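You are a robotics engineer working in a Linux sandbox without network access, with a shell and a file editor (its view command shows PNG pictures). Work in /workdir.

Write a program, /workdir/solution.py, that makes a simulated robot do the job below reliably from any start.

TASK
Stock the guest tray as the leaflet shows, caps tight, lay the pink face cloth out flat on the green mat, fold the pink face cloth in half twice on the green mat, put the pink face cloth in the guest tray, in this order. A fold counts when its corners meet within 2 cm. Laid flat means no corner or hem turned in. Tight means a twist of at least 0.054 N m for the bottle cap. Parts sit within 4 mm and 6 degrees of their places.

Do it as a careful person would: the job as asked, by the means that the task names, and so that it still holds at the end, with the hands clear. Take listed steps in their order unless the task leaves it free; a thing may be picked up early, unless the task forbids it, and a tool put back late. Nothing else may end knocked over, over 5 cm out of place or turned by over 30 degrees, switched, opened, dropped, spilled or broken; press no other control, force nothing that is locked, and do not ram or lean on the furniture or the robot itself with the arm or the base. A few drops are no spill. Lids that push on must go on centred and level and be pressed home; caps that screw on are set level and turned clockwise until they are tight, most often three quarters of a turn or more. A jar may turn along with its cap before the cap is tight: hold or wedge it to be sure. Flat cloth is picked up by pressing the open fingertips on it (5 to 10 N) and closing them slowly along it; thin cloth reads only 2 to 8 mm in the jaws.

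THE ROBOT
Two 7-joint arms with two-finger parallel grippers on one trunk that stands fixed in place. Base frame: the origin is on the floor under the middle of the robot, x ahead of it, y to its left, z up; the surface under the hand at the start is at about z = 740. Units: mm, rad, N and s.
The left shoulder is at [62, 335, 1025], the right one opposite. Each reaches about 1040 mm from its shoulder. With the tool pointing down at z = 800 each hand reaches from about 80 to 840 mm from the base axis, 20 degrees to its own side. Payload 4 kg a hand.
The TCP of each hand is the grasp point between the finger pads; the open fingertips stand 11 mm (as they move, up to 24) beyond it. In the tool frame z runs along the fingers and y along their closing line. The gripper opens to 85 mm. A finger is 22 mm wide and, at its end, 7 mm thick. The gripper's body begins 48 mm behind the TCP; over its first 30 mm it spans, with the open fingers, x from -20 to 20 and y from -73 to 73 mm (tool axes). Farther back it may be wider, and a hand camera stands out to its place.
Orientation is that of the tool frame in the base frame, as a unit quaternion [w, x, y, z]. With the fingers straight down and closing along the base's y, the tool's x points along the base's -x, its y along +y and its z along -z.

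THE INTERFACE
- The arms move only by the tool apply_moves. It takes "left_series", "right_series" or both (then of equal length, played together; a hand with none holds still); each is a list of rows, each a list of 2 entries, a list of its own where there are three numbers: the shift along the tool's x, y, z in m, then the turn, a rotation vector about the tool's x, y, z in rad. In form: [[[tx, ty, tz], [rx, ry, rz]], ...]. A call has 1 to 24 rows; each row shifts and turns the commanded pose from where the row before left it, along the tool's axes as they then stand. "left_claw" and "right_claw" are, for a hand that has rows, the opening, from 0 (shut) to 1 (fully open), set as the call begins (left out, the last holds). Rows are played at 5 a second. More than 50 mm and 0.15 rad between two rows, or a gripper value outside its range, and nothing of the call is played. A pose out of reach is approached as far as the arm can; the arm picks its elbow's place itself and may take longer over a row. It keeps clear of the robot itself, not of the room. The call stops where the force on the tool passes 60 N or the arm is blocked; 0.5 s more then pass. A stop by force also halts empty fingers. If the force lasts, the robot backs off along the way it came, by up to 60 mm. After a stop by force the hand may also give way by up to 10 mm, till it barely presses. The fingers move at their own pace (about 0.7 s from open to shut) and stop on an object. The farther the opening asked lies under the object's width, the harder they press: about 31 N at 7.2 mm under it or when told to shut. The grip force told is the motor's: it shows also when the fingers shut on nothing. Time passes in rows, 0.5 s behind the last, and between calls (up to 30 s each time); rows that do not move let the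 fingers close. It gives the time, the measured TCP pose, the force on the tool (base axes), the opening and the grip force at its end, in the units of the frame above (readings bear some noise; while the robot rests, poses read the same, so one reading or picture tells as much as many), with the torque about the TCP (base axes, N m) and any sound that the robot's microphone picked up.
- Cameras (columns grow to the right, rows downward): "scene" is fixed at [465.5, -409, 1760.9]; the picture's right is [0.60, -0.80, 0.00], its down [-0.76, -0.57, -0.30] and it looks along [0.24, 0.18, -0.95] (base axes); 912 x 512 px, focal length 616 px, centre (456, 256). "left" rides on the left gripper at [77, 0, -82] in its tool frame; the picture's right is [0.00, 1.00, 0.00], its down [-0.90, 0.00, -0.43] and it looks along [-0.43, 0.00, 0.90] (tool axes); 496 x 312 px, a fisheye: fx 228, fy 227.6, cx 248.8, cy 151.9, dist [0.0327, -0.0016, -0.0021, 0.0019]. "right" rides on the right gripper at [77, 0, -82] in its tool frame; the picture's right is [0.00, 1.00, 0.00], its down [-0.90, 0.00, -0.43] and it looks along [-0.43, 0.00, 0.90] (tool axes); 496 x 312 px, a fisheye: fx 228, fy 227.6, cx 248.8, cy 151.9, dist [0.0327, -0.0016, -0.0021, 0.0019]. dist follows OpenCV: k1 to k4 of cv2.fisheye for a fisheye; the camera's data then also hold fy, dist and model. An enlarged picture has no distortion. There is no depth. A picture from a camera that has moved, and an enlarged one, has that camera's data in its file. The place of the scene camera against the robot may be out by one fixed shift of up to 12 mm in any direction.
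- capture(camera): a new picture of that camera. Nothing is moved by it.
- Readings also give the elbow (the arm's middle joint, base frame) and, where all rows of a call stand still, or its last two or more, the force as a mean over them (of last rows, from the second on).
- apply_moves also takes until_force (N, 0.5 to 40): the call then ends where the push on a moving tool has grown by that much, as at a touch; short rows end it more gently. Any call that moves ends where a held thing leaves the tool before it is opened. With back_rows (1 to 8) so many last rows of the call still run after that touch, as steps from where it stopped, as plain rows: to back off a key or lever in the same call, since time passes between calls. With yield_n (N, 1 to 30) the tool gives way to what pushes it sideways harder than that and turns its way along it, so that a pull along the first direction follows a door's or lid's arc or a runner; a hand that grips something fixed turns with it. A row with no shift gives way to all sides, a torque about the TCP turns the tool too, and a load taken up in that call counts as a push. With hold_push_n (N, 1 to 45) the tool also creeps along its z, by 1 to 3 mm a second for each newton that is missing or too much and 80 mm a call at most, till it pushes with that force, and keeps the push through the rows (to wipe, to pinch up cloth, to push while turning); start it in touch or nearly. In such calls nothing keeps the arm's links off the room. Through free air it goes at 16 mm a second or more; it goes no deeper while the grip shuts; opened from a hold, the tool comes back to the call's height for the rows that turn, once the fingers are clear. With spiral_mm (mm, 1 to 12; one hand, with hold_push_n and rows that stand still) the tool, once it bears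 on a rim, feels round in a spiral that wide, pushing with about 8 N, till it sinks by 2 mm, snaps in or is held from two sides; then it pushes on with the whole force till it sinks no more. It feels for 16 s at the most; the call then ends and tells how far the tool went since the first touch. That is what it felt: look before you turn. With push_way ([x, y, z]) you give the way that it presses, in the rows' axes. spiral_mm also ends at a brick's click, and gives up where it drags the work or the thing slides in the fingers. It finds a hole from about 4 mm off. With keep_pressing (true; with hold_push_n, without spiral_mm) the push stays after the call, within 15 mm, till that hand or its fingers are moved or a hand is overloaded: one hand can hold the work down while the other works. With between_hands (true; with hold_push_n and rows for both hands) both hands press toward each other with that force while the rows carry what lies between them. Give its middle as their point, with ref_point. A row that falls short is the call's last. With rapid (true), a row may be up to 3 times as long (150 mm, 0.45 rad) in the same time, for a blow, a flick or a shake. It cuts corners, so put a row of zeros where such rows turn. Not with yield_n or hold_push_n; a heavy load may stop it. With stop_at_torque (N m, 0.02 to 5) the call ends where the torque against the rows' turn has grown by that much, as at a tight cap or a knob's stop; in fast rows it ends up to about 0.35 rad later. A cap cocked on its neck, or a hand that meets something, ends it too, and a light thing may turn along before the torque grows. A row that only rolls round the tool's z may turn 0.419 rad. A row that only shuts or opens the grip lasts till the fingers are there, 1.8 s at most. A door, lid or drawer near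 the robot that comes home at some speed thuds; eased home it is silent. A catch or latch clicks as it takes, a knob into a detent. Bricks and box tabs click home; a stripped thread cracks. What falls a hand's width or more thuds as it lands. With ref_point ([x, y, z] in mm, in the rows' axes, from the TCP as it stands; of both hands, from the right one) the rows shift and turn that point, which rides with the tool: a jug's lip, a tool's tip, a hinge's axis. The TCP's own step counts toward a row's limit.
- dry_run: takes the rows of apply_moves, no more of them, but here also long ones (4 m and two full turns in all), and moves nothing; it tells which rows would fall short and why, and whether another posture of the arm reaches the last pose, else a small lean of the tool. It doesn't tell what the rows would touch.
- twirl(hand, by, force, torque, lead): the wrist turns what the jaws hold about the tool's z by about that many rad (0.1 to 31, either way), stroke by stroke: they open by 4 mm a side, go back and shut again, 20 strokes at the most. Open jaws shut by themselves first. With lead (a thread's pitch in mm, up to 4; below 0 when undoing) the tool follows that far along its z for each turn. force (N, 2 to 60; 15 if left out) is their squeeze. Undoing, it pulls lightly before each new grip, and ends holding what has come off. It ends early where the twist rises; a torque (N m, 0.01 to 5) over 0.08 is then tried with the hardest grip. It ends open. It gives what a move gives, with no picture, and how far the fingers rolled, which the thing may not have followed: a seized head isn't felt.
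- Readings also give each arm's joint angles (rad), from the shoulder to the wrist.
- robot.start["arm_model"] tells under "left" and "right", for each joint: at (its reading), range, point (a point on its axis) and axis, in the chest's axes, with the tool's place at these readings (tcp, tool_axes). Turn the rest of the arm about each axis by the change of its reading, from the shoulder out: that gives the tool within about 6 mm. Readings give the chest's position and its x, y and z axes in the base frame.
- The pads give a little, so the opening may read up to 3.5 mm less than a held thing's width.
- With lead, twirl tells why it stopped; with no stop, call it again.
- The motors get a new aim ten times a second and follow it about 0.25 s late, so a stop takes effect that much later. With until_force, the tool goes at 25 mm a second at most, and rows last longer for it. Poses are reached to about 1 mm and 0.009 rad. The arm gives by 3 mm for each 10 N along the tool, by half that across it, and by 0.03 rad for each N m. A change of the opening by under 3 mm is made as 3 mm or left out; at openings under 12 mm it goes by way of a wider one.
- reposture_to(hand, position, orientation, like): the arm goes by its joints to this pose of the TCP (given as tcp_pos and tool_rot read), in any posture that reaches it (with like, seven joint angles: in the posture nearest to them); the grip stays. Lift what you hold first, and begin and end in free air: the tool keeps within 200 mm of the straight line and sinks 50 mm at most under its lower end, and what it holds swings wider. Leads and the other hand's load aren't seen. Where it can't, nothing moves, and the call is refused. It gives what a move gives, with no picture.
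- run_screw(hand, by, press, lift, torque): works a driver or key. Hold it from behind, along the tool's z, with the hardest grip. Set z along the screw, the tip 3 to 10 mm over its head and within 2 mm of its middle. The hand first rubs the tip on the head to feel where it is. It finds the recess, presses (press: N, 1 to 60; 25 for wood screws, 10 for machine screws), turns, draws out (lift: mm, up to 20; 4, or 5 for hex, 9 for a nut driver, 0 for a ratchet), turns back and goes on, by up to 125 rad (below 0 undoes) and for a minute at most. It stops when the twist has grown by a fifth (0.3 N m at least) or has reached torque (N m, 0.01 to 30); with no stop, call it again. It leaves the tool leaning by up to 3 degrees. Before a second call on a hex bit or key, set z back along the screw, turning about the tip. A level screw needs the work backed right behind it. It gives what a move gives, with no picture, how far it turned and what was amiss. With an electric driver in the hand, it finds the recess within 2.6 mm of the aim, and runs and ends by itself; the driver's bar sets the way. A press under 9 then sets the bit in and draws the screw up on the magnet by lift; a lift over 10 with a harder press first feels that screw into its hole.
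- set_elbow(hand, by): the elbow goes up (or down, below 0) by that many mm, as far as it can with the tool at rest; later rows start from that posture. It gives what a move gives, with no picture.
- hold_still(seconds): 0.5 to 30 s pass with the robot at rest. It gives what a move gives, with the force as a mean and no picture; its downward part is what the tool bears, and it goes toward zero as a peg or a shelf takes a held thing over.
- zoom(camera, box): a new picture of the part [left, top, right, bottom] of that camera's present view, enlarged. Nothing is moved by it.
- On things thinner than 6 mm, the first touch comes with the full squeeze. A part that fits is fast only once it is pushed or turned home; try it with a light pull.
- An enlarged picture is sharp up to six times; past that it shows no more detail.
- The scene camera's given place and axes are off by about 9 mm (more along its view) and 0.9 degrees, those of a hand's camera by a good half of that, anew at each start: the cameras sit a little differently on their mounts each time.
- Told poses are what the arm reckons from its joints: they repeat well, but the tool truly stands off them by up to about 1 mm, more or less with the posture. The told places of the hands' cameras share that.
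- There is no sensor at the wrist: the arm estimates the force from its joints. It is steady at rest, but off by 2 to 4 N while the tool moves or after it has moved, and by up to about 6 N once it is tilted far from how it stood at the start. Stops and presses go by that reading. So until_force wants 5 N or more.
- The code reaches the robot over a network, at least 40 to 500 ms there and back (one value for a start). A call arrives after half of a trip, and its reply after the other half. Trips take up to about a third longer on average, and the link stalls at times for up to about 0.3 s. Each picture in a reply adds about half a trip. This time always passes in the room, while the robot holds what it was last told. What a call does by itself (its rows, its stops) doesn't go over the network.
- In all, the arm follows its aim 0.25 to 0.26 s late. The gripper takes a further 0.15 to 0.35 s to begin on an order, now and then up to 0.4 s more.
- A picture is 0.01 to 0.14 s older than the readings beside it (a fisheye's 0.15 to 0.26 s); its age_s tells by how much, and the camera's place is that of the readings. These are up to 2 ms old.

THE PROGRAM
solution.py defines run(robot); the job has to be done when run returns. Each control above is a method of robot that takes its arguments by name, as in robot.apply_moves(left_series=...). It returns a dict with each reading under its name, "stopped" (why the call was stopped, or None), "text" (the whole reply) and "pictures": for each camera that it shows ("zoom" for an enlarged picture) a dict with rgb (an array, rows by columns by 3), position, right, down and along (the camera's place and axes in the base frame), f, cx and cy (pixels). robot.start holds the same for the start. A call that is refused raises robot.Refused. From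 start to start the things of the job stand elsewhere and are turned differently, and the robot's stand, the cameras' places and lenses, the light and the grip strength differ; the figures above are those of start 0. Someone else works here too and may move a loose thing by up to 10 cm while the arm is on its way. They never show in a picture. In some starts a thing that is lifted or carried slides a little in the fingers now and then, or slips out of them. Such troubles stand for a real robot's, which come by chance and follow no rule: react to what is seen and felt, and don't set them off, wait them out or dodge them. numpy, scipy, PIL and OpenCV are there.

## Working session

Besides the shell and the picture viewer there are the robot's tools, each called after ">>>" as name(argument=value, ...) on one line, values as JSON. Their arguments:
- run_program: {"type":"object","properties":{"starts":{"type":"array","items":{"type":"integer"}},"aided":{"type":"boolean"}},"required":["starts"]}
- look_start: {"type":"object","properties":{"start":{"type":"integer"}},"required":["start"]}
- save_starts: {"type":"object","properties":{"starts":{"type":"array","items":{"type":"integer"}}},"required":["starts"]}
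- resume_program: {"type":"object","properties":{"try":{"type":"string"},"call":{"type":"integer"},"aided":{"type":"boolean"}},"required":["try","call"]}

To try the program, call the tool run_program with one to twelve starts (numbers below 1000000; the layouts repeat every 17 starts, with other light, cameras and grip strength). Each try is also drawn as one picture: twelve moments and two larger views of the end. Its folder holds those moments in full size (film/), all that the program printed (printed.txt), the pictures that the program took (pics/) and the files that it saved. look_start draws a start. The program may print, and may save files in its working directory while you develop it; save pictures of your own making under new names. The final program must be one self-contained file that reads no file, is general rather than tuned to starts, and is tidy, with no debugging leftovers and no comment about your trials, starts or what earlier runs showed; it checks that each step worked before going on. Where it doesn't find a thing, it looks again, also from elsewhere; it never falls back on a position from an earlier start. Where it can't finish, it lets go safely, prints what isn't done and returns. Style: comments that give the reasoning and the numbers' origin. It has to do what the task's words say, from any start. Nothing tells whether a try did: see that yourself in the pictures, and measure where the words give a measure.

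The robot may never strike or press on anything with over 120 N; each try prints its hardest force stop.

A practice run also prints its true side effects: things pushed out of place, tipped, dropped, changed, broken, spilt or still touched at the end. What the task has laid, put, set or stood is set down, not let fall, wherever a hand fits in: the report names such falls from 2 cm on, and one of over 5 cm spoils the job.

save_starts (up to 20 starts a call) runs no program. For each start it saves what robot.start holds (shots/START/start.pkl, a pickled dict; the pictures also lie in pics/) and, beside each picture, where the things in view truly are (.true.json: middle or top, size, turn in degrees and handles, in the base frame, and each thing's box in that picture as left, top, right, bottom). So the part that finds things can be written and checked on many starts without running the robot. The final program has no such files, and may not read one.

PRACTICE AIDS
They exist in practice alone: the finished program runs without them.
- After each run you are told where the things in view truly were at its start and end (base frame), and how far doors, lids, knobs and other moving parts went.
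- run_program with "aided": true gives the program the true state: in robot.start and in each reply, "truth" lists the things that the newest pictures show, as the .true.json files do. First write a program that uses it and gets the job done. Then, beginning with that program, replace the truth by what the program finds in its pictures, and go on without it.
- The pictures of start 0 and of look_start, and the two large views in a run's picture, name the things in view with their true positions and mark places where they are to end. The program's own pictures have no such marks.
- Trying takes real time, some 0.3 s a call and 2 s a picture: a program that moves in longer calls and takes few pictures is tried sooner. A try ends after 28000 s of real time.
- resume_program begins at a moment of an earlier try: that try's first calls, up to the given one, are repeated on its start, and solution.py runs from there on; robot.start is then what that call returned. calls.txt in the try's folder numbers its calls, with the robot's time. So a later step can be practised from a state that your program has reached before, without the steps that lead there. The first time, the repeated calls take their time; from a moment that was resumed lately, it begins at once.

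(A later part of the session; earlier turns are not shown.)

```bash
cd /workdir; cat dev/m2c_shape.py dev/m3_room.py
```

```text
# ---------------------------------------------------------------- the cloth in pictures

def fit_line(points, toward):
    """A point on the line through the points, and its direction, which runs about this way."""
    middle = points.mean(0)
    along = np.linalg.svd(points - middle, full_matrices=False)[2][0]
    return middle, along * np.sign(along @ toward)


def crossing(first, second):
    (p, u), (q, v) = first, second
    return p + u * ((q - p) @ perp(v)) / (u @ perp(v) + 1e-9)


class Corner:
    """A sharp point of the outline, and how likely it is one of the cloth's own corners."""

    def __init__(self, outline, at):
        self.at = at
        sides = [outline[(at + sign * np.arange(5, 50)) % len(outline)] for sign in (1, -1)]
        lines = [fit_line(side[:25], side[24] - side[0]) for side in sides]
        bend = max(np.std(side @ perp(fit_line(side, side[-1] - side[0])[1])) for side in sides)
        self.angle = (heading(lines[1][1]) - heading(lines[0][1])) % 360
        self.inward = heading(lines[0][1]) + self.angle / 2
        blunt = dist(crossing(*lines), outline[at])
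        self.xy = crossing(*lines) if blunt < 6 else outline[at]
        # An own corner is square and sharp, between straight hems; where folds meet it is round.
        flaws = ((self.angle - 92) / 30, max(blunt - 2.5, 0) / 1.8, max(bend - 0.5, 0) / 1.2)
        self.merit = max(float(np.exp(-np.sum(np.square(flaws)))), 0.02)

    def spot(self, inside):
        """Where to pinch: this far inside both hems."""
        return self.xy + way(self.inward) * inside * min(1 / np.sin(np.radians(self.angle / 2)), 2.0)


class Shape:
    """The cloth as one picture shows it."""

    def __init__(self, plan, outline):
        self.plan, self.outline, self.area = plan, evened(outline), area(outline)
        moments = cv2.moments(outline.astype(np.float32))
        self.middle = np.array([moments['m10'], moments['m01']]) / moments['m00']

    def corners(self):
        ring, angle = self.outline, 0
        for k in (10, 20):
            on, back = np.roll(ring, -k, 0) - ring, np.roll(ring, k, 0) - ring
            angle = angle + np.degrees(np.arctan2(*back.T[::-1]) - np.arctan2(*on.T[::-1])) % 360 / 2
        sharp = (angle == ndimage.minimum_filter1d(angle, 31, mode='wrap')) & (angle < 135)
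        return [Corner(ring, at) for at in np.flatnonzero(sharp)]

    def hems(self):
        """Pairs of corners, anticlockwise, that may be the ends of one hem: (merit, first, second)."""
        corners, count, found = self.corners(), len(self.outline), []
        for first in corners:
            for second in corners:
                length, span = (second.at - first.at) % count, dist(first.xy, second.xy)
                if 130 < span < 2 * HALF + 12:
                    # A hem that waves up and down looks short; one that is hidden in part, long.
                    miss = (length - 2 * HALF) / (45 if length < 2 * HALF else 70)
                    between = sum(1 - 0.6 * c.angle / 135 for c in corners if 0 < (c.at - first.at) % count < length)
                    fit = max(np.exp(-miss ** 2 - between), 0.1 * span / (2 * HALF))
                    found.append((first.merit * second.merit * fit, first, second))
        return sorted(found, key=lambda hem: -hem[0])

    def box(self, ahead):
        """The four-sided figure that fits best: near right, far right, far left and near left."""
        turn = cv2.minAreaRect(self.outline.astype(np.float32))[2]
        turn, lines = ahead + wrap(turn - ahead, 90), []
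        for normal in way(turn + np.array([180, 270, 0, 90])).T:
            out, along = self.outline @ normal, self.outline @ perp(normal)
            side = self.outline[(out > out.max() - 35) & (along > along.min() + 20) & (along < along.max() - 20)]
            for slack in (12, 5, 3):
                lines_now = fit_line(side, perp(normal))
                miss = np.abs((side - lines_now[0]) @ perp(lines_now[1]))
                side = side[miss <= max(slack, np.median(miss))]
            lines.append(lines_now)
        return np.array([crossing(lines[i], lines[(i + 1) % 4]) for i in range(4)])

    def dents(self, box):
        """How far the outline strays from the box, at its worst."""
        edges = np.vstack(np.linspace(box, np.roll(box, -1, 0), 60))
        apart = np.linalg.norm(edges[:, None] - self.outline[::2], axis=2)
        return float(max(apart.min(0).max(), apart.min(1).max()))


def side_lengths(box):
    """Those of the right, far, left and near side."""
    return np.linalg.norm(np.roll(box, -1, 0) - box, axis=1)


# ---------------------------------------------------------------- the room

MAT = (360.0, 330.0)    # its depth and width, measured in pictures
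HALF = 138.5            # half the side of the flat cloth's outline, measured in pictures


class Room:
    """What stands round the work, and how far a hand keeps from it."""

    def __init__(self):
        self.wall = None        # (normal into the side wall, offset)
        self.brink = None       # the same for the counter's near edge
        self.leaflet = None     # (normal into it, offset, how far its foot reaches to the right)
        self.mat = None         # four (normal, offset): far, left, near and right side
        self.bed = None         # where the flat cloth's middle is to lie
        self.hems = None        # where the folded cloth's corners are to lie
        self.tray = None
        self.heap = None        # the cloth's outline
        self.standing = []      # (xy, radius, top) of the tray's parts

    def read_counter(self, view):
        """Finds the side wall and the near edge as the borders of the counter's wood."""
        plan = Plan(view, self.tray.middle, 420.0, TABLE, 3.0)
        beyond = self.tray.outside(plan.grid)
        plain = plan.lit & (np.abs(plan.rosy) < 0.13)
        wood = np.percentile(plan.warm[plain & (beyond > 15) & (beyond < 80)], 65)
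        # Walls and floor are some 0.3 less warm than the wood.
        counter = plan.tidy(plain & (cv2.blur(plan.warm, (3, 3)) > wood - 0.13), 15)
        labels = ndimage.label(counter)[0]
        points = plan.grid[labels == np.bincount(labels[counter]).argmax()]
        self.wall, self.brink = border(points, -90, 15), border(points, 180, 15)
        draw(plan, 'counter', [[n * o + perp(n) * k for k in (-1500, 1500)] for n, o in (self.wall, self.brink)] + [self.tray.corners()])  #DEV

    def read_mat(self, views, around):
        """Finds the mat's sides, and the leaflet's foot in the second view. Tells whether that worked."""
        plans = [Plan(view, around, 380.0, TABLE, 2.0) for view in views]
        plan = plans[1]
        patches = plan.outlines(np.any([p.tidy(p.green(), 15) for p in plans], 0), 30000)
        if not patches:
            return False
        # The leaflet may cover the far side and the tray the right one, so the size gives those.
        left = border(patches[0], 90, 30)
        turn = heading(left[0])
        near, far = border(patches[0], turn + 90, 0), border(patches[0], turn - 90, 0)
        if not 315 < near[1] + far[1] < MAT[0] + 20:
            return False
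        self.mat = [(-near[0], MAT[0] - near[1]), left, near, (-left[0], MAT[1] - left[1])]
        middle = self.mat_middle()
        ahead, aside = np.moveaxis((plan.grid - middle) @ spin(turn - 90), -1, 0)
        green = plan.green()
        # Paper is 0.3 less warm than wood and 0.1 warmer than the mat, without its green.
        white = plan.tidy(plan.lit & ~green & (plan.rosy > -0.13) & (plan.rosy < 0.13)
                          & (plan.warm < np.median(plan.warm[green]) + 0.26)
                          & (plan.grey > 1.2 * np.median(plan.grey[green])) & (ahead > 60), 7)
        labels = ndimage.label(white)[0]
        before = white & (np.abs(aside) < 200) & (ahead < 330)
        self.leaflet = None
        if before.sum() > 500:
            sheet = labels == np.bincount(labels[before]).argmax()
            normal, offset = border(plan.grid[sheet & before], turn + 90, 30)
            foot = plan.grid[sheet & (plan.grid @ normal > offset - 10)]
            self.leaflet = (-normal, -offset, np.max(foot @ perp(normal)))
        draw(plan, 'mat', [[n * o + perp(n) * k for k in (-1500, 1500)] for n, o in self.mat] + ([[self.leaflet[0] * self.leaflet[1] - perp(self.leaflet[0]) * (self.leaflet[2] - k) for k in (0, 400)]] if self.leaflet else []))  #DEV
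        return True

    def mat_middle(self):
        return sum(normal * offset for normal, offset in self.mat) / 2

    def find_bed(self):
        """Where the flat cloth's middle is to lie: on the mat, away from the tray and the leaflet."""
        ahead, left = self.mat[0][0], self.mat[1][0]
        for forward in range(-3, -36, -3):
            middle = self.mat_middle() + forward * ahead + 3 * left
            hem = middle + (HALF + 5) * ahead + np.linspace(-HALF, HALF, 9)[:, None] * left
            if self.gaps(at_level(hem, TABLE), np.zeros(9), [p for p, _, _ in self.standing]).min() > 14:
                break
        return middle

    def find_hems(self):
        """Where the folded cloth's corners are to lie: as far off as the right hand can stow it from.

        It takes hold 59 right of them and 23 inside the far hems, tilted by 15 degrees; 6 are spare.
        """
        ahead, left = self.mat[0][0], self.mat[1][0]
        corners = [self.bed + (HALF - back) * ahead + HALF * left for back in range(0, 175, 5)]
        return next((corner for corner in corners
                     if reachable('right', pose(corner - 17 * ahead - 59 * left, TABLE + 7, 0.0, -15 * ahead))), corners[-1])

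    def gaps(self, centres, radii, but=()):
        """The free room round each ball; parts that stand at the places in but are left out."""
        free = np.full(len(radii), 500.0)
        xy, z = centres[:, :2], centres[:, 2]
        if self.wall:
            free = np.minimum(free, self.wall[1] - xy @ self.wall[0])
        if self.leaflet:
            # A panel 300 long that leans back by 28 degrees; 24 is on the safe side.
            normal, offset, end = self.leaflet
            side = np.column_stack([xy @ normal - offset, z - TABLE])
            up = np.clip(side @ way(66), 0, 300)
            over = np.maximum(-xy @ perp(normal) - end, 0)
            behind = (side @ way(-24) > 0) & (over == 0) & (z < TABLE + 280)
            away = np.hypot(np.linalg.norm(side - up[:, None] * way(66), axis=1), over)
            free = np.minimum(free, np.where(behind, -away, away))
        for place, radius, top in self.standing:
            if all(dist(place, spot) > 12 for spot in but):
                beside = np.linalg.norm(xy - place, axis=1) - radius
                free = np.minimum(free, np.hypot(np.maximum(beside, 0), np.maximum(z - top, 0)))
        return free - radii

    def hand_gaps(self, p, opening, but=()):
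        centres, radii = hand_balls(p, opening)
        free = self.gaps(centres, radii, but)
        # The fingers may go down to the counter; the rest of the hand stays over the tray's rim.
        return np.where(radii > 20, np.minimum(free, centres[:, 2] - radii - RIM), free)

    def rim_gaps(self, p, opening):
        """The free room between each ball of a hand and the tray's rim or its block of wells."""
        centres, radii = hand_balls(p, opening)
        beyond = self.tray.outside(centres[:, :2])
        within = np.minimum(-5 - beyond, self.tray.local(centres[:, :2])[:, 0] + 55)
        return np.hypot(np.maximum(np.maximum(beyond, within), 0), np.maximum(centres[:, 2] - RIM, 0)) - radii

    def clearance(self, p, opening=40.0, but=()):
        return float(self.hand_gaps(p, opening, but).min())


class Worker:
    """The robot at the counter: looks about and moves its hands clear of the room."""

    OVER = TABLE + 125      # fingertips travel above the capped bottles, which end near 83

    def __init__(self, robot):
        self.arms = Arms(robot)
        self.eyes = Eyes(self.arms)
        self.room = Room()

    def route(self, hand, goal, opening, but=()):
        """Waypoints to the goal: up, across and down, by way of the open middle if need be."""
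        here = self.arms.aim[hand]
        if dist(here[:2], goal[:2]) < 15 and abs(here[3] - goal[3]) < 10:
            return [goal]
        first, last = (leaned(hand, shifted(p, z=max(0.0, self.OVER - p[2]))) for p in (here, goal))
        side = SHOULDER[hand][1] * 0.8 + (self.room.tray.middle[1] + 400 if hand == 'right' else 0) / 2
        hub = [pose((470.0, side), self.OVER + 60, p[3]) for p in (here, goal)]
        other = self.arms.aim['left' if hand == 'right' else 'right']
        choices = []
        for way_round in ([], [(hub[0] + hub[1]) / 2], hub):
            knots = [first, *way_round, last]
            least = min(min(self.room.clearance(p, opening, but), hand_gap(p, other, opening) - 10)
                        for a, b in zip(knots[:-1], knots[1:]) for p in np.linspace(a, b, 12)[1:-1])
            choices.append((min(least, 15.0), -len(way_round), knots + [goal]))
            if least >= 15:
                break
        return max(choices, key=lambda c: c[:2])[2]

    def travel(self, hand, goal, opening=None, speed=260.0, but=()):
        wide = max(self.arms.width(hand), opening or 0.0)
        for _ in range(4):
            cut = self.arms.go(hand, self.route(hand, goal, wide, but), speed, opening)
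            if not cut or dist(self.arms.measured(hand)[:3], goal[:3]) < 8:
                return
            self.arms.call('set_elbow', hand=hand, by=150)
        raise Trouble(f'the {hand} hand did not get through ({cut})')

    def settle(self, hand, goal):
        """Takes out the last millimetre by which a move misses its aim."""
        for _ in range(3):
            self.arms.resync(hand)
            if dist(self.arms.aim[hand][:3], goal[:3]) < 0.35:
                break
            self.arms.play({hand: [goal, goal]})

    def park(self, hand):
        """Takes a hand to its own side, out of the other's way and out of its pictures."""
        xy = (330.0, 290.0) if hand == 'left' else (330.0, self.room.mat_middle()[1] - 270)
        self.travel(hand, pose(xy, TABLE + 230, arm_heading(hand, xy)))

    def unwind(self):
        """Brings the right shoulder out of its mirrored posture, in which it cannot reach far right."""
        arms = self.arms
        if arms.now['right_joint angles'][1] < 0:
            p = pose((450.0, -350.0), TABLE + 290, 0.0)
            arms.go('right', shifted(arms.aim['right'], z=max(p[2] - arms.aim['right'][2], 0)))
            x, y, z, w = Rotation.from_matrix(axes(p)).as_quat()
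            try:    # the angles are those of the usual posture at this pose
                arms.call('reposture_to', hand='right', position=tcp(p).tolist(), orientation=[w, x, y, z],
                          like=[0.5, 0.3, 0.6, 1.6, -0.2, 1.3, 0.0])
            except arms.robot.Refused:
                return
            arms.aim['right'] = p
            arms.resync('right')

    def stance(self, wishes, opening, swivel=None):
        """Leans the hands from the wished poses as far as reach and room ask.

        Returns the poses and how many mm they still lack. For a pinch both fingertips must touch:
        then the hands lean only across their closing lines, and may swivel by about this much.
        """
        def posed(x):
            poses = {}
            for (hand, p), (first, second) in zip(wishes.items(), x.reshape(-1, 2)):
                if swivel:
                    lean = spin(second) @ p[4:] + first * way(p[3] + second)
                    poses[hand] = touching(pose(p, p[2], p[3] + second, lean), opening)
                else:
                    poses[hand] = pose(p, p[2], p[3], p[4:] + (first, second))
            return poses

        def lacks(poses):
            parts = []
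            if len(poses) == 2:
                left, right = poses['left'], poses['right']
                parts.append([32 - hand_gap(left, right, opening), 170 - arm_gap(left, right)])
            for hand, p in poses.items():
                parts += [[stretch(hand, p) - REACH[1], REACH[0] - stretch(hand, p), dist(p[4:], 0) - 42,
                           abs(p[3] - arm_heading(hand, p)) - 150],
                          10 - self.room.hand_gaps(p, opening), -self.room.rim_gaps(p, opening)]
            return np.maximum(np.concatenate(parts), 0)

        weights = np.tile([0.1, 3 / swivel if swivel else 0.1], len(wishes))
        fit = least_squares(lambda x: np.append(lacks(posed(x)), weights * x), np.zeros(len(weights)),
                            x_scale=10.0, ftol=1e-2, max_nfev=25)
        return posed(fit.x), float(lacks(posed(fit.x)).max())

    def yaws(self, hand, xy, line, period=180.0):
        """The yaws along this line that the wrist can take here, the easiest first."""
        ahead = arm_heading(hand, xy)
        options = [ahead + wrap(line - ahead, period) + k * period for k in range(-12, 13)]
        return sorted((y for y in options if abs(y - ahead) <= 150), key=lambda y: abs(y - ahead))

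    def look_down(self, xy, half, height, lean=14.0, yaw=0.0):
        """A picture by the right hand from as nearly straight above as it can get, enlarged to this radius.

        The camera looks 25.5 degrees inward of the fingers, and its view is free from 13 degrees
        below that axis to 38 above; a lean of 14 puts the point in the middle of the free part.
        """
        for back in range(0, 400, 25):
            spot = xy - back * unit(xy - (300.0, -150.0))
            p = vantage(spot, height, yaw, lean + np.degrees(np.arctan2((xy - spot) @ way(yaw), height)))
            if reachable('right', p) and self.room.clearance(p, 85.0) > 20:
                break
        self.travel('right', p, opening=85)
        self.arms.stay(['right'])       # pictures are a quarter second older than the readings
        return self.eyes.close_up('right', xy, half, TABLE) if half else self.eyes.capture('right')

    def over_tray(self, yaw, height, half=170.0, aside=(0.0, 0.0)):
        """An enlarged picture of the tray; with the hand upright the camera sees below its tips."""
        xy = self.room.tray.middle + aside
        p = pose(xy, TABLE + height, yaw)
        p[:2] -= self.room.wall[0] * max(0.0, 25 - self.room.clearance(p, 85.0))
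        self.travel('right', p, opening=85)
        self.arms.stay(['right'])
        return self.eyes.close_up('right', xy, half, RIM)

    def survey(self):
        """Finds the tray, the wall, the mat and the leaflet, and calibrates the right camera."""
        work = np.array([520.0, -300.0])    # the middle of what the right hand reaches
        self.arms.stay(HANDS, opening=85)
        views = [self.eyes.capture('right')]
        for spot in (None, (450.0, -300.0), (450.0, -100.0), (600.0, -250.0)):
            if spot:
                self.arms.go('right', leaned('right', pose(spot, TABLE + 330, self.arms.aim['right'][3])))
                views.append(self.eyes.capture('right'))
            self.room.tray, score = find_tray(views[-1], work)
            if score > 0.5:
                self.room.read_counter(views[-1])
                self.arms.wall = self.room.wall
                self.park('left')
                self.unwind()
                if self.calibrate():
                    break
        else:
            raise Trouble('the tray is not to be seen')
        self.over_tray(arm_heading('right', self.room.tray.middle), 300)
        views = [self.eyes.capture('right')]
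        self.room.read_counter(views[0])
        self.arms.wall = self.room.wall
        for spot in ((620.0, -140.0), (520.0, -100.0), (620.0, -280.0)):
            views.append(self.look_down(np.array(spot), None, 470.0, 36.0, arm_heading('right', spot)))
            if self.room.read_mat(views, np.array([620.0, -140.0])):
                self.room.bed = self.room.find_bed()
                self.room.hems = self.room.find_hems()
                plan = Plan(views[1], self.room.mat_middle() - (0, 150), 450.0, TABLE + 5, 2.0)
                self.room.heap = next(iter(plan.outlines(plan.pink(), 3000)), None)
                return
        raise Trouble('the green mat is not to be seen')

    def calibrate(self):
        """Fixes the camera's mount from the parts' top discs and the wells, seen from four sides.

        An error of the mount turns with the hand and the things do not, which tells them apart.
        """
        room, ahead = self.room, arm_heading('right', self.room.tray.middle)
        views = [self.over_tray(ahead + turn, height)
                 for turn, height in ((-150, 220), (-75, 160), (15, 220), (105, 160))]
        sightings, marks = [], []       # (view, mark, pixel) and each mark's (x, y, level)
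        for i, view in enumerate(views):
            for kind in PARTS:
                level = FLOOR + PARTS[kind][1]
                for xy in find_parts(view, kind, room.tray.middle, 170.0):
                    known = [k for k, m in enumerate(marks) if m[2] == level and dist(m[:2], xy) < 30]
                    if not known:
                        marks.append([*xy, level])
                    sightings.append((i, known[0] if known else len(marks) - 1, view.pixel([*xy, level])))
        levels = np.array(marks)[:, 2] if marks else []

        def misses(x):
            cameras = [View(view.picture, x[:6]) for view in views]
            spots = x[6:].reshape(-1, 2)
            # The mount is within about 6 mm and half a degree; sightings are good to 0.25 mm.
            return np.concatenate([cameras[i].ground(pixel, levels[k]) - spots[k] for i, k, pixel in sightings]
                                  + [x[:3] / 24, x[3:6] / 2])

        if len(sightings) < 9:
            return False
        fit = least_squares(misses, np.append(np.zeros(6), np.array(marks)[:, :2]), loss='soft_l1', f_scale=0.3)
        fit = least_squares(misses, fit.x, loss='cauchy', f_scale=0.3)
        self.eyes.fix['right'] = fit.x[:6]
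        log('fix', np.round(fit.x[:6] * 10), len(sightings), float(np.median(np.abs(fit.fun))))  #DEV
        return any(self.place_tray(View(view.picture, fit.x[:6]), True) for view in views[::-1])

    def place_tray(self, view, by_wells=False):
        """Brings the tray's pose up to date from a close picture. Tells whether that worked."""
        old = self.room.tray
        tray, agree = fit_rim(view, old)
        if agree < 0.6:
            tray, score = find_tray(view, old.middle, 260.0)
            if score < 0.45:
                return False
            tray, agree = fit_rim(view, Tray(tray.middle, old.yaw + wrap(tray.yaw - old.yaw, 180)))
            if agree < 0.5:
                return False
        if by_wells:
            # The wells tell which end is which.
            ends = [Tray(tray.middle, tray.yaw + turn) for turn in (0, 180)]
            counts = [sum(find_circle(view, end.well(kind), BLOCK, WELLS[kind][1], 4.0) is not None
                          for kind in WELLS) for end in ends]
            if max(counts) < 2 or counts[0] == counts[1]:
                return False
            tray = ends[int(np.argmax(counts))]
        self.room.tray = tray
        log('tray', tray.middle, tray.yaw, agree, [(t['centre'], t['yaw']) for t in TRUTH.get('guest tray', [])])  #DEV
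        return True
```

```bash
cd /workdir; cat dev/m4_stock.py
```

```text
# ---------------------------------------------------------------- stocking the tray

BOTTLES = ('lotion', 'shampoo')     # the lotion stands in the shampoo's way to its well
# How far above a part's foot the shut fingertips go: clear of the tray's rim at the wells,
# and on a cap clear of the bottle's shoulder.
GRIP_AT = {'shampoo': 27.0, 'lotion': 27.0, 'soap': 12.0, 'cap': 4.0}
CAP_ON = FLOOR + 64.5               # the foot of a cap that rests on its neck, as felt


class Stocker(Worker):
    """Everything that the right hand does at the tray."""

    def __init__(self, robot):
        super().__init__(robot)
        self.done = set()       # the task's steps that are behind us
        self.seated, self.capped = set(), set()
        self.loose = {}         # kind: [(xy, level of its foot)]
        self.tray_home = None   # where the tray stood before it was first moved

    def overview(self, turn=0.0, height=180.0):
        """Brings the tray and its loose parts up to date, and returns the view."""
        room = self.room
        for _ in range(5):
            old = room.tray
            view = self.over_tray(arm_heading('right', old.middle) + turn, height, height - 10)
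            if not self.place_tray(view):
                turn = wrap(turn + 50, 200)
                self.over_tray(arm_heading('right', old.middle) + turn, 300)
                tray, score = find_tray(self.eyes.capture('right'), old.middle)
                if score > 0.45:
                    room.tray = Tray(tray.middle, old.yaw + wrap(tray.yaw - old.yaw, 180))
            elif dist(old.middle, room.tray.middle) < 25:
                break
        else:
            raise Trouble('the tray is no longer to be seen')
        tray = room.tray
        room.standing = [(tray.well(kind), PARTS[kind][0] / 2, CAP_ON + 17 if kind in self.capped
                          else FLOOR + PARTS[kind][1]) for kind in self.seated]
        for kind, (width, tall, _) in PARTS.items():
            self.loose[kind] = []
            for xy in [] if kind in self.seated else find_parts(view, kind, tray.middle, height - 10):
                foot = FLOOR if tray.outside(xy) < 0 else TABLE
                xy = view.lifted(xy, FLOOR + tall, foot + tall)
                if all(dist(xy, other) > radius + 8 for other, radius, _ in room.standing):
                    self.loose[kind].append((xy, foot))
                    room.standing.append((xy, width / 2, foot + tall))
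        log({k: [tray.local(p).round().tolist() for p, _ in v] for k, v in self.loose.items() if v})  #DEV
        return view

    def locate(self, kind):
        """A loose part of this kind, sought from ever higher and from other sides."""
        for turn, height in ((0, 180), (90, 200), (-90, 270), (45, 330)):
            self.overview(turn, height)
            if self.loose[kind]:
                return self.loose[kind][0]
        return None

    # ---- moving the tray

    def nearest_stand(self, fits):
        """The pose nearest to the tray's own that fits and that it can slide to, or None."""
        room, now = self.room, self.room.tray
        heap = room.heap[::5] if room.heap is not None else np.zeros((1, 2))
        pile = min(20.0, now.outside(heap).min())
        wall = min(6.0, room.wall[1] - (now.corners() @ room.wall[0]).max())
        brink = min(12.0, room.brink[1] - (now.corners() @ room.brink[0]).max())

        def free(tray):
            corners = tray.corners()
            return ((corners @ room.wall[0]).max() <= room.wall[1] - wall + 0.5
                    and (corners @ room.brink[0]).max() <= room.brink[1] - brink + 0.5
                    and tray.outside(heap).min() >= pile - 0.5)

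        shifts = np.arange(-240.0, 241, 10)
        moves = [(x, y, turn) for x in shifts for y in shifts for turn in range(-24, 25, 8)]
        for x, y, turn in sorted(moves, key=lambda m: np.hypot(m[0], m[1]) + 1.5 * abs(m[2])):
            way_there = [Tray(now.middle + share * np.array([x, y]), now.yaw + share * turn)
                         for share in (1.0, 0.7, 0.35)]
            if free(way_there[0]) and fits(way_there[0]) and all(map(free, way_there[1:])):
                return way_there[0]
        return None

    def fits_stocking(self, tray, spare=0.0):
        """The wrist must turn right round over both bottles; the camera stands out by 106."""
        normal, offset = self.room.wall
        wells = [tray.well(kind) for kind in WELLS]
        return (all(offset - xy @ normal > 118 + spare for xy in wells[:2])
                and offset - wells[2] @ normal > 80 + spare
                and all(295 + spare < dist(xy, SHOULDER['right'][:2]) < 680 for xy in wells))

    def fits_folding(self, tray, spare=0.0):
        """The tray must keep off the flat cloth, and its bottles off the hands that fold it."""
        bed = self.room.bed
        frame = spin(heading(self.room.mat[0][0]))
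        nearest = (self.room.hems - bed) @ frame[:, 0] - 2 * HALF

        def off_cloth(points):
            off = (points - bed) @ frame
            return np.linalg.norm(off - np.clip(off, (nearest, -HALF), HALF), axis=1).min()

        corners = tray.corners()
        rim = np.vstack(np.linspace(corners, np.roll(corners, 1, 0), 14))
        return (off_cloth(rim) > 22 + spare
                and off_cloth(np.array([tray.well(kind) for kind in BOTTLES])) > 85 + spare)

    def make_room(self, fits):
        """Slides the tray as little as will make it fit."""
        for _ in range(3):
            if fits(self.room.tray):
                return
            goal = self.nearest_stand(lambda tray: fits(tray, 8.0))
            if goal is None:
                break
            self.tray_home = self.tray_home or self.room.tray
            self.slide_tray(goal)
        if not fits(self.room.tray, -12.0):
            raise Trouble('the tray could not be moved out of the way')

    def slide_tray(self, goal):
        """Pinches the rim where the hand has most room and draws the tray along."""
        arms, room, tray = self.arms, self.room, self.room.tray
        turn = wrap(goal.yaw - tray.yaw)
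        log('slide', goal.middle - tray.middle, turn)  #DEV
        spots = [((x, side * (TRAY_HALF[1] - 2.5)), 0) for x in range(-30, 101, 13) for side in (-1, 1)]
        spots += [((TRAY_HALF[0] - 2.5, y), 90) for y in range(-60, 61, 15)]
        parts = [place for place, _, _ in room.standing]
        best = (-np.inf, None, None)
        for spot, along in spots:
            for yaw in self.yaws('right', tray.at(spot), tray.yaw + along):
                first, last = pose(tray.at(spot), FLOOR + 4, yaw), pose(goal.at(spot), FLOOR + 4, yaw + turn)
                if reachable('right', first) and reachable('right', last):
                    free = min(room.clearance(first, 24.0), room.clearance(last, 24.0, parts), 14.0)
                    # Drawn along a line through its middle, the tray twists least in the fingers.
                    lever = abs(perp(unit(goal.middle - tray.middle)) @ (first[:2] - tray.middle))
                    best = max(best, (free - 0.03 * lever, first, last), key=lambda b: b[0])
        _, first, last = best
        if first is None:
            raise Trouble('there is no room to take hold of the tray')
        self.travel('right', shifted(first, z=30), opening=24)
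        touched = arms.go('right', first, 25, until_force=8)
        if not touched:
            arms.stay(['right'], opening=0)
            if 2 < arms.width('right') < 10:        # the rim is 5 thick
                arms.go('right', last, 50)
            arms.stay(['right'], opening=24)
        arms.go('right', shifted(arms.aim['right'], z=self.OVER - FLOOR), 150)
        shift = dist(arms.aim['right'][:2], last[:2])
        room.tray = goal if shift < 5 else tray
        self.overview()

    def restore_tray(self):
        """Slides the tray back if it was moved, as far as the folded cloth leaves room."""
        for _ in range(2):
            home, tray = self.tray_home or self.room.tray, self.room.tray
            shift, turn = home.middle - 4 * self.room.wall[0] - tray.middle, wrap(home.yaw - tray.yaw)
            stands = [Tray(tray.middle + share * shift, tray.yaw + share * turn) for share in np.linspace(1, 0, 11)]
            goal = next((stand for stand in stands if stand.outside(self.room.heap).min() > 35), tray)
            if dist(goal.middle, tray.middle) < 20 and abs(goal.yaw - tray.yaw) < 10:
                return
            self.slide_tray(goal)

    # ---- the parts

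    def hover(self, xy, top, yaw, opening):
        """A close picture of the spot between the open fingers, from just over it."""
        self.travel('right', pose(xy - 25 * way(yaw), max(top + 25, CAP_ON + 25), yaw), opening=opening)
        self.arms.stay(['right'])
        return self.eyes.close_up('right', xy, 38.0, top)

    def sight(self, kind, xy, foot, yaw):
        width, tall, _ = PARTS[kind]
        view = self.hover(xy, foot + tall, yaw, width + 15)
        found = [p for p in find_parts(view, kind, xy, 34.0, foot + tall) if dist(p, xy) < 12]
        log(' sight', kind, found[0] - xy if found else None)  #DEV
        return found[0] if found else None

    def finger_room(self, p, opening):
        """The gap between the fingertips' corners and the tray's rim or its block of wells."""
        corners = [(x, side * (opening / 2 + y)) for x in (-11, 11) for y in (0, 7) for side in (-1, 1)]
        points, tray = p[:2] + np.array(corners) @ spin(p[3]).T, self.room.tray
        if p[2] > RIM + 2:
            return 50.0
        if tray.outside(p[:2]) > 0:
            return tray.outside(points).min()
        return min(-5 - tray.outside(points).max(), tray.local(points)[:, 0].min() + 55)

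    def grip_yaw(self, kind, xy, foot, goal):
        """A yaw with room both to take the part and to put it down unturned."""
        room, opening = self.room, PARTS[kind][0] + 15

        def merit(yaw):
            first, last = pose(xy, foot + GRIP_AT[kind], yaw), pose(goal, goal[2] + GRIP_AT[kind], yaw)
            if not (reachable('right', first) and reachable('right', last)):
                return -1000.0
            free = min(room.clearance(first, opening, [xy]), self.finger_room(first, opening),
                       room.clearance(last, opening - 6, [xy, goal[:2]]), 6.0)
            across = abs(wrap(yaw - room.tray.yaw - 90, 180))   # across the row of wells is best
            return free - 0.02 * across - 0.002 * abs(yaw - arm_heading('right', xy))

        return max(self.yaws('right', xy, room.tray.yaw + 90, 15.0), key=merit)

    def take(self, kind, xy, foot, yaw):
        """Looks once more, then grips the part. Returns the hand's pose, or None."""
        arms, width = self.arms, PARTS[kind][0]
        xy = self.sight(kind, xy, foot, yaw)
        if xy is None:
            return None
        grip = pose(xy, foot + GRIP_AT[kind], yaw)
        level = foot + PARTS[kind][1] + 8
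        arms.go('right', [pose(xy, arms.aim['right'][2] - 5, yaw), pose(xy, level, yaw)], 150)
        if not arms.go('right', grip, 25, until_force=8):
            self.settle('right', grip)
            arms.stay(['right'], opening=0)
            if self.holds(kind):
                return grip
        self.leave(width + 15)
        return None

    def holds(self, kind):
        return -4 < self.arms.width('right') - PARTS[kind][0] < 2

    def leave(self, opening):
        arms = self.arms
        arms.stay(['right'], opening=opening)
        arms.go('right', shifted(arms.aim['right'], z=max(CAP_ON + 30 - arms.aim['right'][2], 10)), 150)

    def carry(self, kind, first, last, rise):
        """Takes a part to this far over its place, as low as the way allows: it may slip."""
        room, radius, but = self.room, PARTS[kind][0] / 2, [first[:2], last[:2]]
        rim = 0 if room.tray.outside(first[:2]) < 0 else RIM + 6 + GRIP_AT[kind]
        lowest = max(last[2] + rise, first[2] + 15, rim)
        for z in lowest + np.array([0, 6, 16, 30, 50, 80]):
            path = [shifted(p, z=z - p[2]) for p in (first, last)]
            line = np.linspace(*path, 25)
            load = room.gaps(line[:, :3] + (0, 0, radius - GRIP_AT[kind] - 6), np.full(25, radius), but)
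            if load.min() > 1 and min(room.clearance(p, 2 * radius, but) for p in line) > 2:
                break
        over = shifted(last, z=rise)
        if self.arms.go('right', path + [over], 130):
            return False
        self.settle('right', over)
        return self.holds(kind)

    def lower(self, goal):
        """Lowers the part till it bears; feels for the way in if that is too early."""
        arms = self.arms
        arms.go('right', shifted(goal, z=-2.5), 10, until_force=6)
        if arms.measured('right')[2] > goal[2] + 3:
            arms.stay(['right'], 3, hold_push_n=8, spiral_mm=3)
        log(' lowered', arms.measured('right') - goal)  #DEV
        return arms.measured('right')[2] < goal[2] + 3

    def put_back(self, kind, first):
        """Stands a part down again where it was taken."""
        arms = self.arms
        arms.go('right', shifted(arms.aim['right'], z=10), 60)
        if self.holds(kind) and self.carry(kind, arms.aim['right'].copy(), first, 15):
            arms.go('right', shifted(first, z=-2.5), 12, until_force=6)
        self.leave(PARTS[kind][0] + 15)

    def in_well(self, kind):
        well = self.room.tray.well(kind)
        for yaw in self.yaws('right', well, self.room.tray.yaw + 90, 90.0)[:2]:
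            xy = self.sight(kind, well, FLOOR, yaw)
            if xy is not None and dist(xy, well) < 5:
                return xy
        return None

    def seat(self, kind):
        """Stands a bottle or the soap in its well."""
        room = self.room
        for _ in range(5):
            found = self.locate(kind)
            self.make_room(self.fits_stocking)
            if not found:
                break
            xy, foot = self.loose[kind][0] if self.loose[kind] else found
            well = room.tray.well(kind)
            if dist(xy, well) > 5:
                yaw = self.grip_yaw(kind, xy, foot, at_level(well, FLOOR))
                well = find_well(self.hover(well, BLOCK, yaw, PARTS[kind][0] + 15), well, WELLS[kind][1], 6.0)
                first = None if well is None else self.take(kind, xy, foot, yaw)
                if first is None:
                    continue
                last = pose(well, FLOOR + GRIP_AT[kind], yaw)
                if not (self.carry(kind, first, last, 14) and self.lower(last)):
                    self.put_back(kind, first)
                    continue
                self.leave(PARTS[kind][0] + 8)
            if self.in_well(kind) is not None:
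                self.seated.add(kind)
                return
        raise Trouble(f'the {kind} is not in its well')

    def cap(self, kind):
        """Sets a cap on the bottle and screws it tight."""
        for _ in range(4):
            found = self.locate('cap')
            self.make_room(self.fits_stocking)
            if not found:
                break
            xy, foot = self.loose['cap'][0] if self.loose['cap'] else found
            well = self.room.tray.well(kind)
            yaw = self.grip_yaw('cap', xy, foot, at_level(well, CAP_ON))
            neck = self.sight(kind, well, FLOOR, yaw)
            first = None if neck is None else self.take('cap', xy, foot, yaw)
            if first is None:
                continue
            last = pose(neck, CAP_ON + GRIP_AT['cap'], yaw)
            if not (self.carry('cap', first, last, 12) and self.lower(last)):
                self.put_back('cap', first)
                continue
            self.arms.stay(['right'], opening=34)
            self.capped.add(kind)
            if self.tighten(kind, neck):
                return
            # A cap that did not go down has not caught the thread: it comes off for a new try.
            self.capped.discard(kind)
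            held = self.take('cap', neck, CAP_ON, yaw)
            if held is not None:
                self.put_back('cap', first)
        raise Trouble(f'the cap of the {kind} is not on tight')

    def inspect(self, kind, xy):
        """Winds the wrist back over a capped bottle, looking from four sides.

        Returns the cap's place, the height of its top and the label's heading (or None), if it sees a cap.
        """
        arms, ahead = self.arms, arm_heading('right', xy)
        arms.go('right', [shifted(arms.aim['right'], z=20), pose(xy, CAP_ON + 28, arms.aim['right'][3])], 120)
        views = []
        for turn in (-130, -40, 50, 140):
            arms.go('right', pose(xy, CAP_ON + 28, ahead + turn))
            arms.stay(['right'])
            views.append(self.eyes.close_up('right', xy, 42.0, FLOOR + 50))
        level = CAP_ON + 15
        seen = [(view, find_circle(view, xy, level, PARTS['cap'][2], 7.0)) for view in views]
        seen = [(view, spot) for view, spot in seen if spot is not None]
        if len(seen) < 2:
            return None
        cap = least_squares(lambda c: np.concatenate([view.lifted(spot, level, c[2]) - c[:2] for view, spot in seen]),
                            [*xy, level], loss='soft_l1', f_scale=0.3).x
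        # The bottle's axis as each view has it cancels most of what is left of the camera's error.
        label = find_label([(view, view.lifted(spot, level, CAP_ON + 13)) for view, spot in seen], kind)
        log(' inspect', len(seen), cap - (*xy, 0), label, [(t['yaw'], t['centre'][2], t['tilt']) for k, v in TRUTH.items() if 'bottle' in k for t in v if dist(t['centre'][:2], xy) < 9])  #DEV
        return cap[:2], cap[2], label

    def tighten(self, kind, xy):
        """Screws the cap down under a press till it sinks no more and the bottle turns along.

        The press holds the bottle: its foot takes some 0.008 N m for each newton, so 11 N give
        0.09 N m, well over the 0.054 asked. The bottle is then turned on till its label faces as
        in the leaflet.
        """
        arms, home, stroke = self.arms, self.room.tray.yaw - 90, 275.0
        state, tight = self.inspect(kind, xy), False
        rest = state and state[1]
        for count in range(7):
            if state is None:
                break
            xy, top, label = state
            owed = 0 if label is None else (label - home) % 360
            if (tight and not 3.5 < owed < 355) or (count == 3 and top > rest - 1.8):
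                break
            grip = pose(xy, CAP_ON + 5.5 + top - rest, arms.aim['right'][3])
            arms.go('right', grip, 80)
            self.settle('right', grip)
            arms.stay(['right'], opening=0)
            # The cap slides through the fingers at about 0.7 times the grip force.
            press = 5.0 if tight else float(np.clip(0.58 * arms.now['right_grip_force'], 11, 16))
            arms.stay(['right'], 4, hold_push_n=press, keep_pressing=True)
            arms.screw('right', min(owed - 1, stroke) if tight else stroke, press)
            arms.stay(['right'], opening=34)
            state = self.inspect(kind, xy)
            # While the thread runs, a stroke takes the cap down by 2.3.
            tight = tight or (state is not None and top - 1.2 < state[1] < rest - 1.8)
        return tight

    def stock(self):
        self.overview()
        self.make_room(self.fits_stocking)
        for kind in BOTTLES:
            self.seat(kind)
        for kind in BOTTLES:
            self.cap(kind)
        self.seat('soap')
        self.done.add('stock')

    def check_stock(self):
        """Makes sure that the capped bottles and the soap still stand in their wells."""
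        amiss = set(WELLS)
        for turn in (0, 90, -90, 45):
            view = self.overview(turn)
            for kind in WELLS:
                well = self.room.tray.well(kind)
                top, level = ('cap', CAP_ON + 15) if kind in BOTTLES else (kind, None)
                if any(dist(xy, well) < 5 for xy in find_parts(view, top, well, 30.0, level)):
                    amiss.discard(kind)
            log('amiss', amiss)  #DEV
            if not amiss:
                return
        self.done.discard('stock')
        if amiss != {'soap'}:
            raise Trouble(f'the {" and the ".join(sorted(amiss))} left its well')
        self.seated.discard('soap')
        self.seat('soap')
        self.done.add('stock')
```

```bash
cd /workdir; cat /tmp/ds.py; cat /tmp/f1.py; cat dev/sl.sh dev/cm.sh; nproc; free -g
```

```text
import glob,pickle,sys,numpy as np
src=''.join(open('/workdir/dev/'+f).read() for f in ('m1_motion.py','m2_vision.py','m2b_find.py','m2c_shape.py'))
exec(src); HALF=138.5
out=[]
for f in sorted(glob.glob('/workdir/runs/0[345]*/k*.pkl')):
    pic,place,ax,origin,shp,z,c=pickle.load(open(f,'rb'))
    if not c.any(): continue
    v=View(pic,np.zeros(6)); v.place,v.axes=place,ax
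    half=(shp[0]-1)/2; plan=Plan(v,origin+half,half,z)
    o=plan.outlines(plan.pink(),2500)
    if o: out.append((f,z,o[0],c,place))
pickle.dump(out,open('/tmp/ds.pkl','wb')); print(len(out))
import glob,pickle,sys,numpy as np
src=''.join(open('/workdir/dev/'+f).read() for f in ('m1_motion.py','m2_vision.py','m2b_find.py','m2c_shape.py'))
exec(src); HALF=138.5
for f,z,o,c,place in pickle.load(open('/tmp/ds.pkl','rb')):
    if z!=748: continue
    s=Shape(None,o); box=s.box(0)
    if not 0.85<s.area/(2*HALF*HALF)<1.25: continue
    across=unit(box[3]-box[0]); ahead=perp(-across)
    u=(s.outline-box[0])@ahead; v=(s.outline-box[0])@across
    dR=u[v<v.min()+40].max()-HALF; dL=u[v>v.max()-40].max()-HALF
    far=u>u.max()-45; near=(u>10)&(u<35)
    w=np.ptp(v[far])-2*HALF; l=v[far].max()-v[near].max(); r=v[far].min()-v[near].min()
    L=c[np.argsort(c[:,1])[2:]]; R=c[np.argsort(c[:,1])[:2]]
    L=L[np.argsort(L[:,2])]; R=R[np.argsort(R[:,2])]; F=np.column_stack([ahead,across])
    a=(L[1,:2]-L[0,:2])@F; b=(R[1,:2]-R[0,:2])@F
    print(f[14:26],'L',a.round().astype(int),'R',b.round().astype(int),'dL %.1f dR %.1f w %.1f l %.1f r %.1f dent %.1f'%(dL,dR,w,l,r,s.dents(box)),'| max %.0f'%max(np.hypot(*a),np.hypot(*b)))
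#!/bin/bash
# sl.sh run pattern: short logs
for d in /workdir/runs/$1*; do echo "== ${d##*start}"; grep -E "$2" $d/log.txt | grep -v "changed by as much" | sed -e 's/\.0\+\b//g' -e 's/, /,/g' -e 's/np.float64//g' | cut -c1-${3:-150}; done
#!/bin/bash
# cm.sh run pattern ncols width: one row of drawn plans per start
cd /workdir; python3 - "$@" <<'P'
import sys,glob,cv2,numpy as np
run,pat,n,w=sys.argv[1],sys.argv[2],int(sys.argv[3]),int(sys.argv[4])
per=int(sys.argv[5]) if len(sys.argv)>5 else 1
rows=[]
for d in sorted(glob.glob(f'runs/{run}*'),key=lambda d:int(d.split('start')[1])):
    import re
    fs=[f for f in sorted(glob.glob(d+'/v*.png')) if re.search(pat,f.split('/')[-1])]
    fs=fs[:n] if len(sys.argv)<7 else fs[-n:]
    ims=[cv2.resize(cv2.imread(f),(w,w),interpolation=cv2.INTER_AREA) for f in fs]
    ims+=[np.zeros((w,w,3),np.uint8) for _ in range(n-len(ims))]
    cv2.putText(ims[0],d.split('start')[1],(3,w-8),0,.6,(0,255,255),2)
    rows.append(np.hstack(ims))
rows+=[rows[0]*0]*(-len(rows)%per)
cv2.imwrite('/tmp/a.png',np.vstack([np.hstack(rows[i:i+per]) for i in range(0,len(rows),per)]))
P
2
               total        used        free      shared  buff/cache   available
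Mem:               3           0           3           0           0           3
Swap:              0           0           0
```

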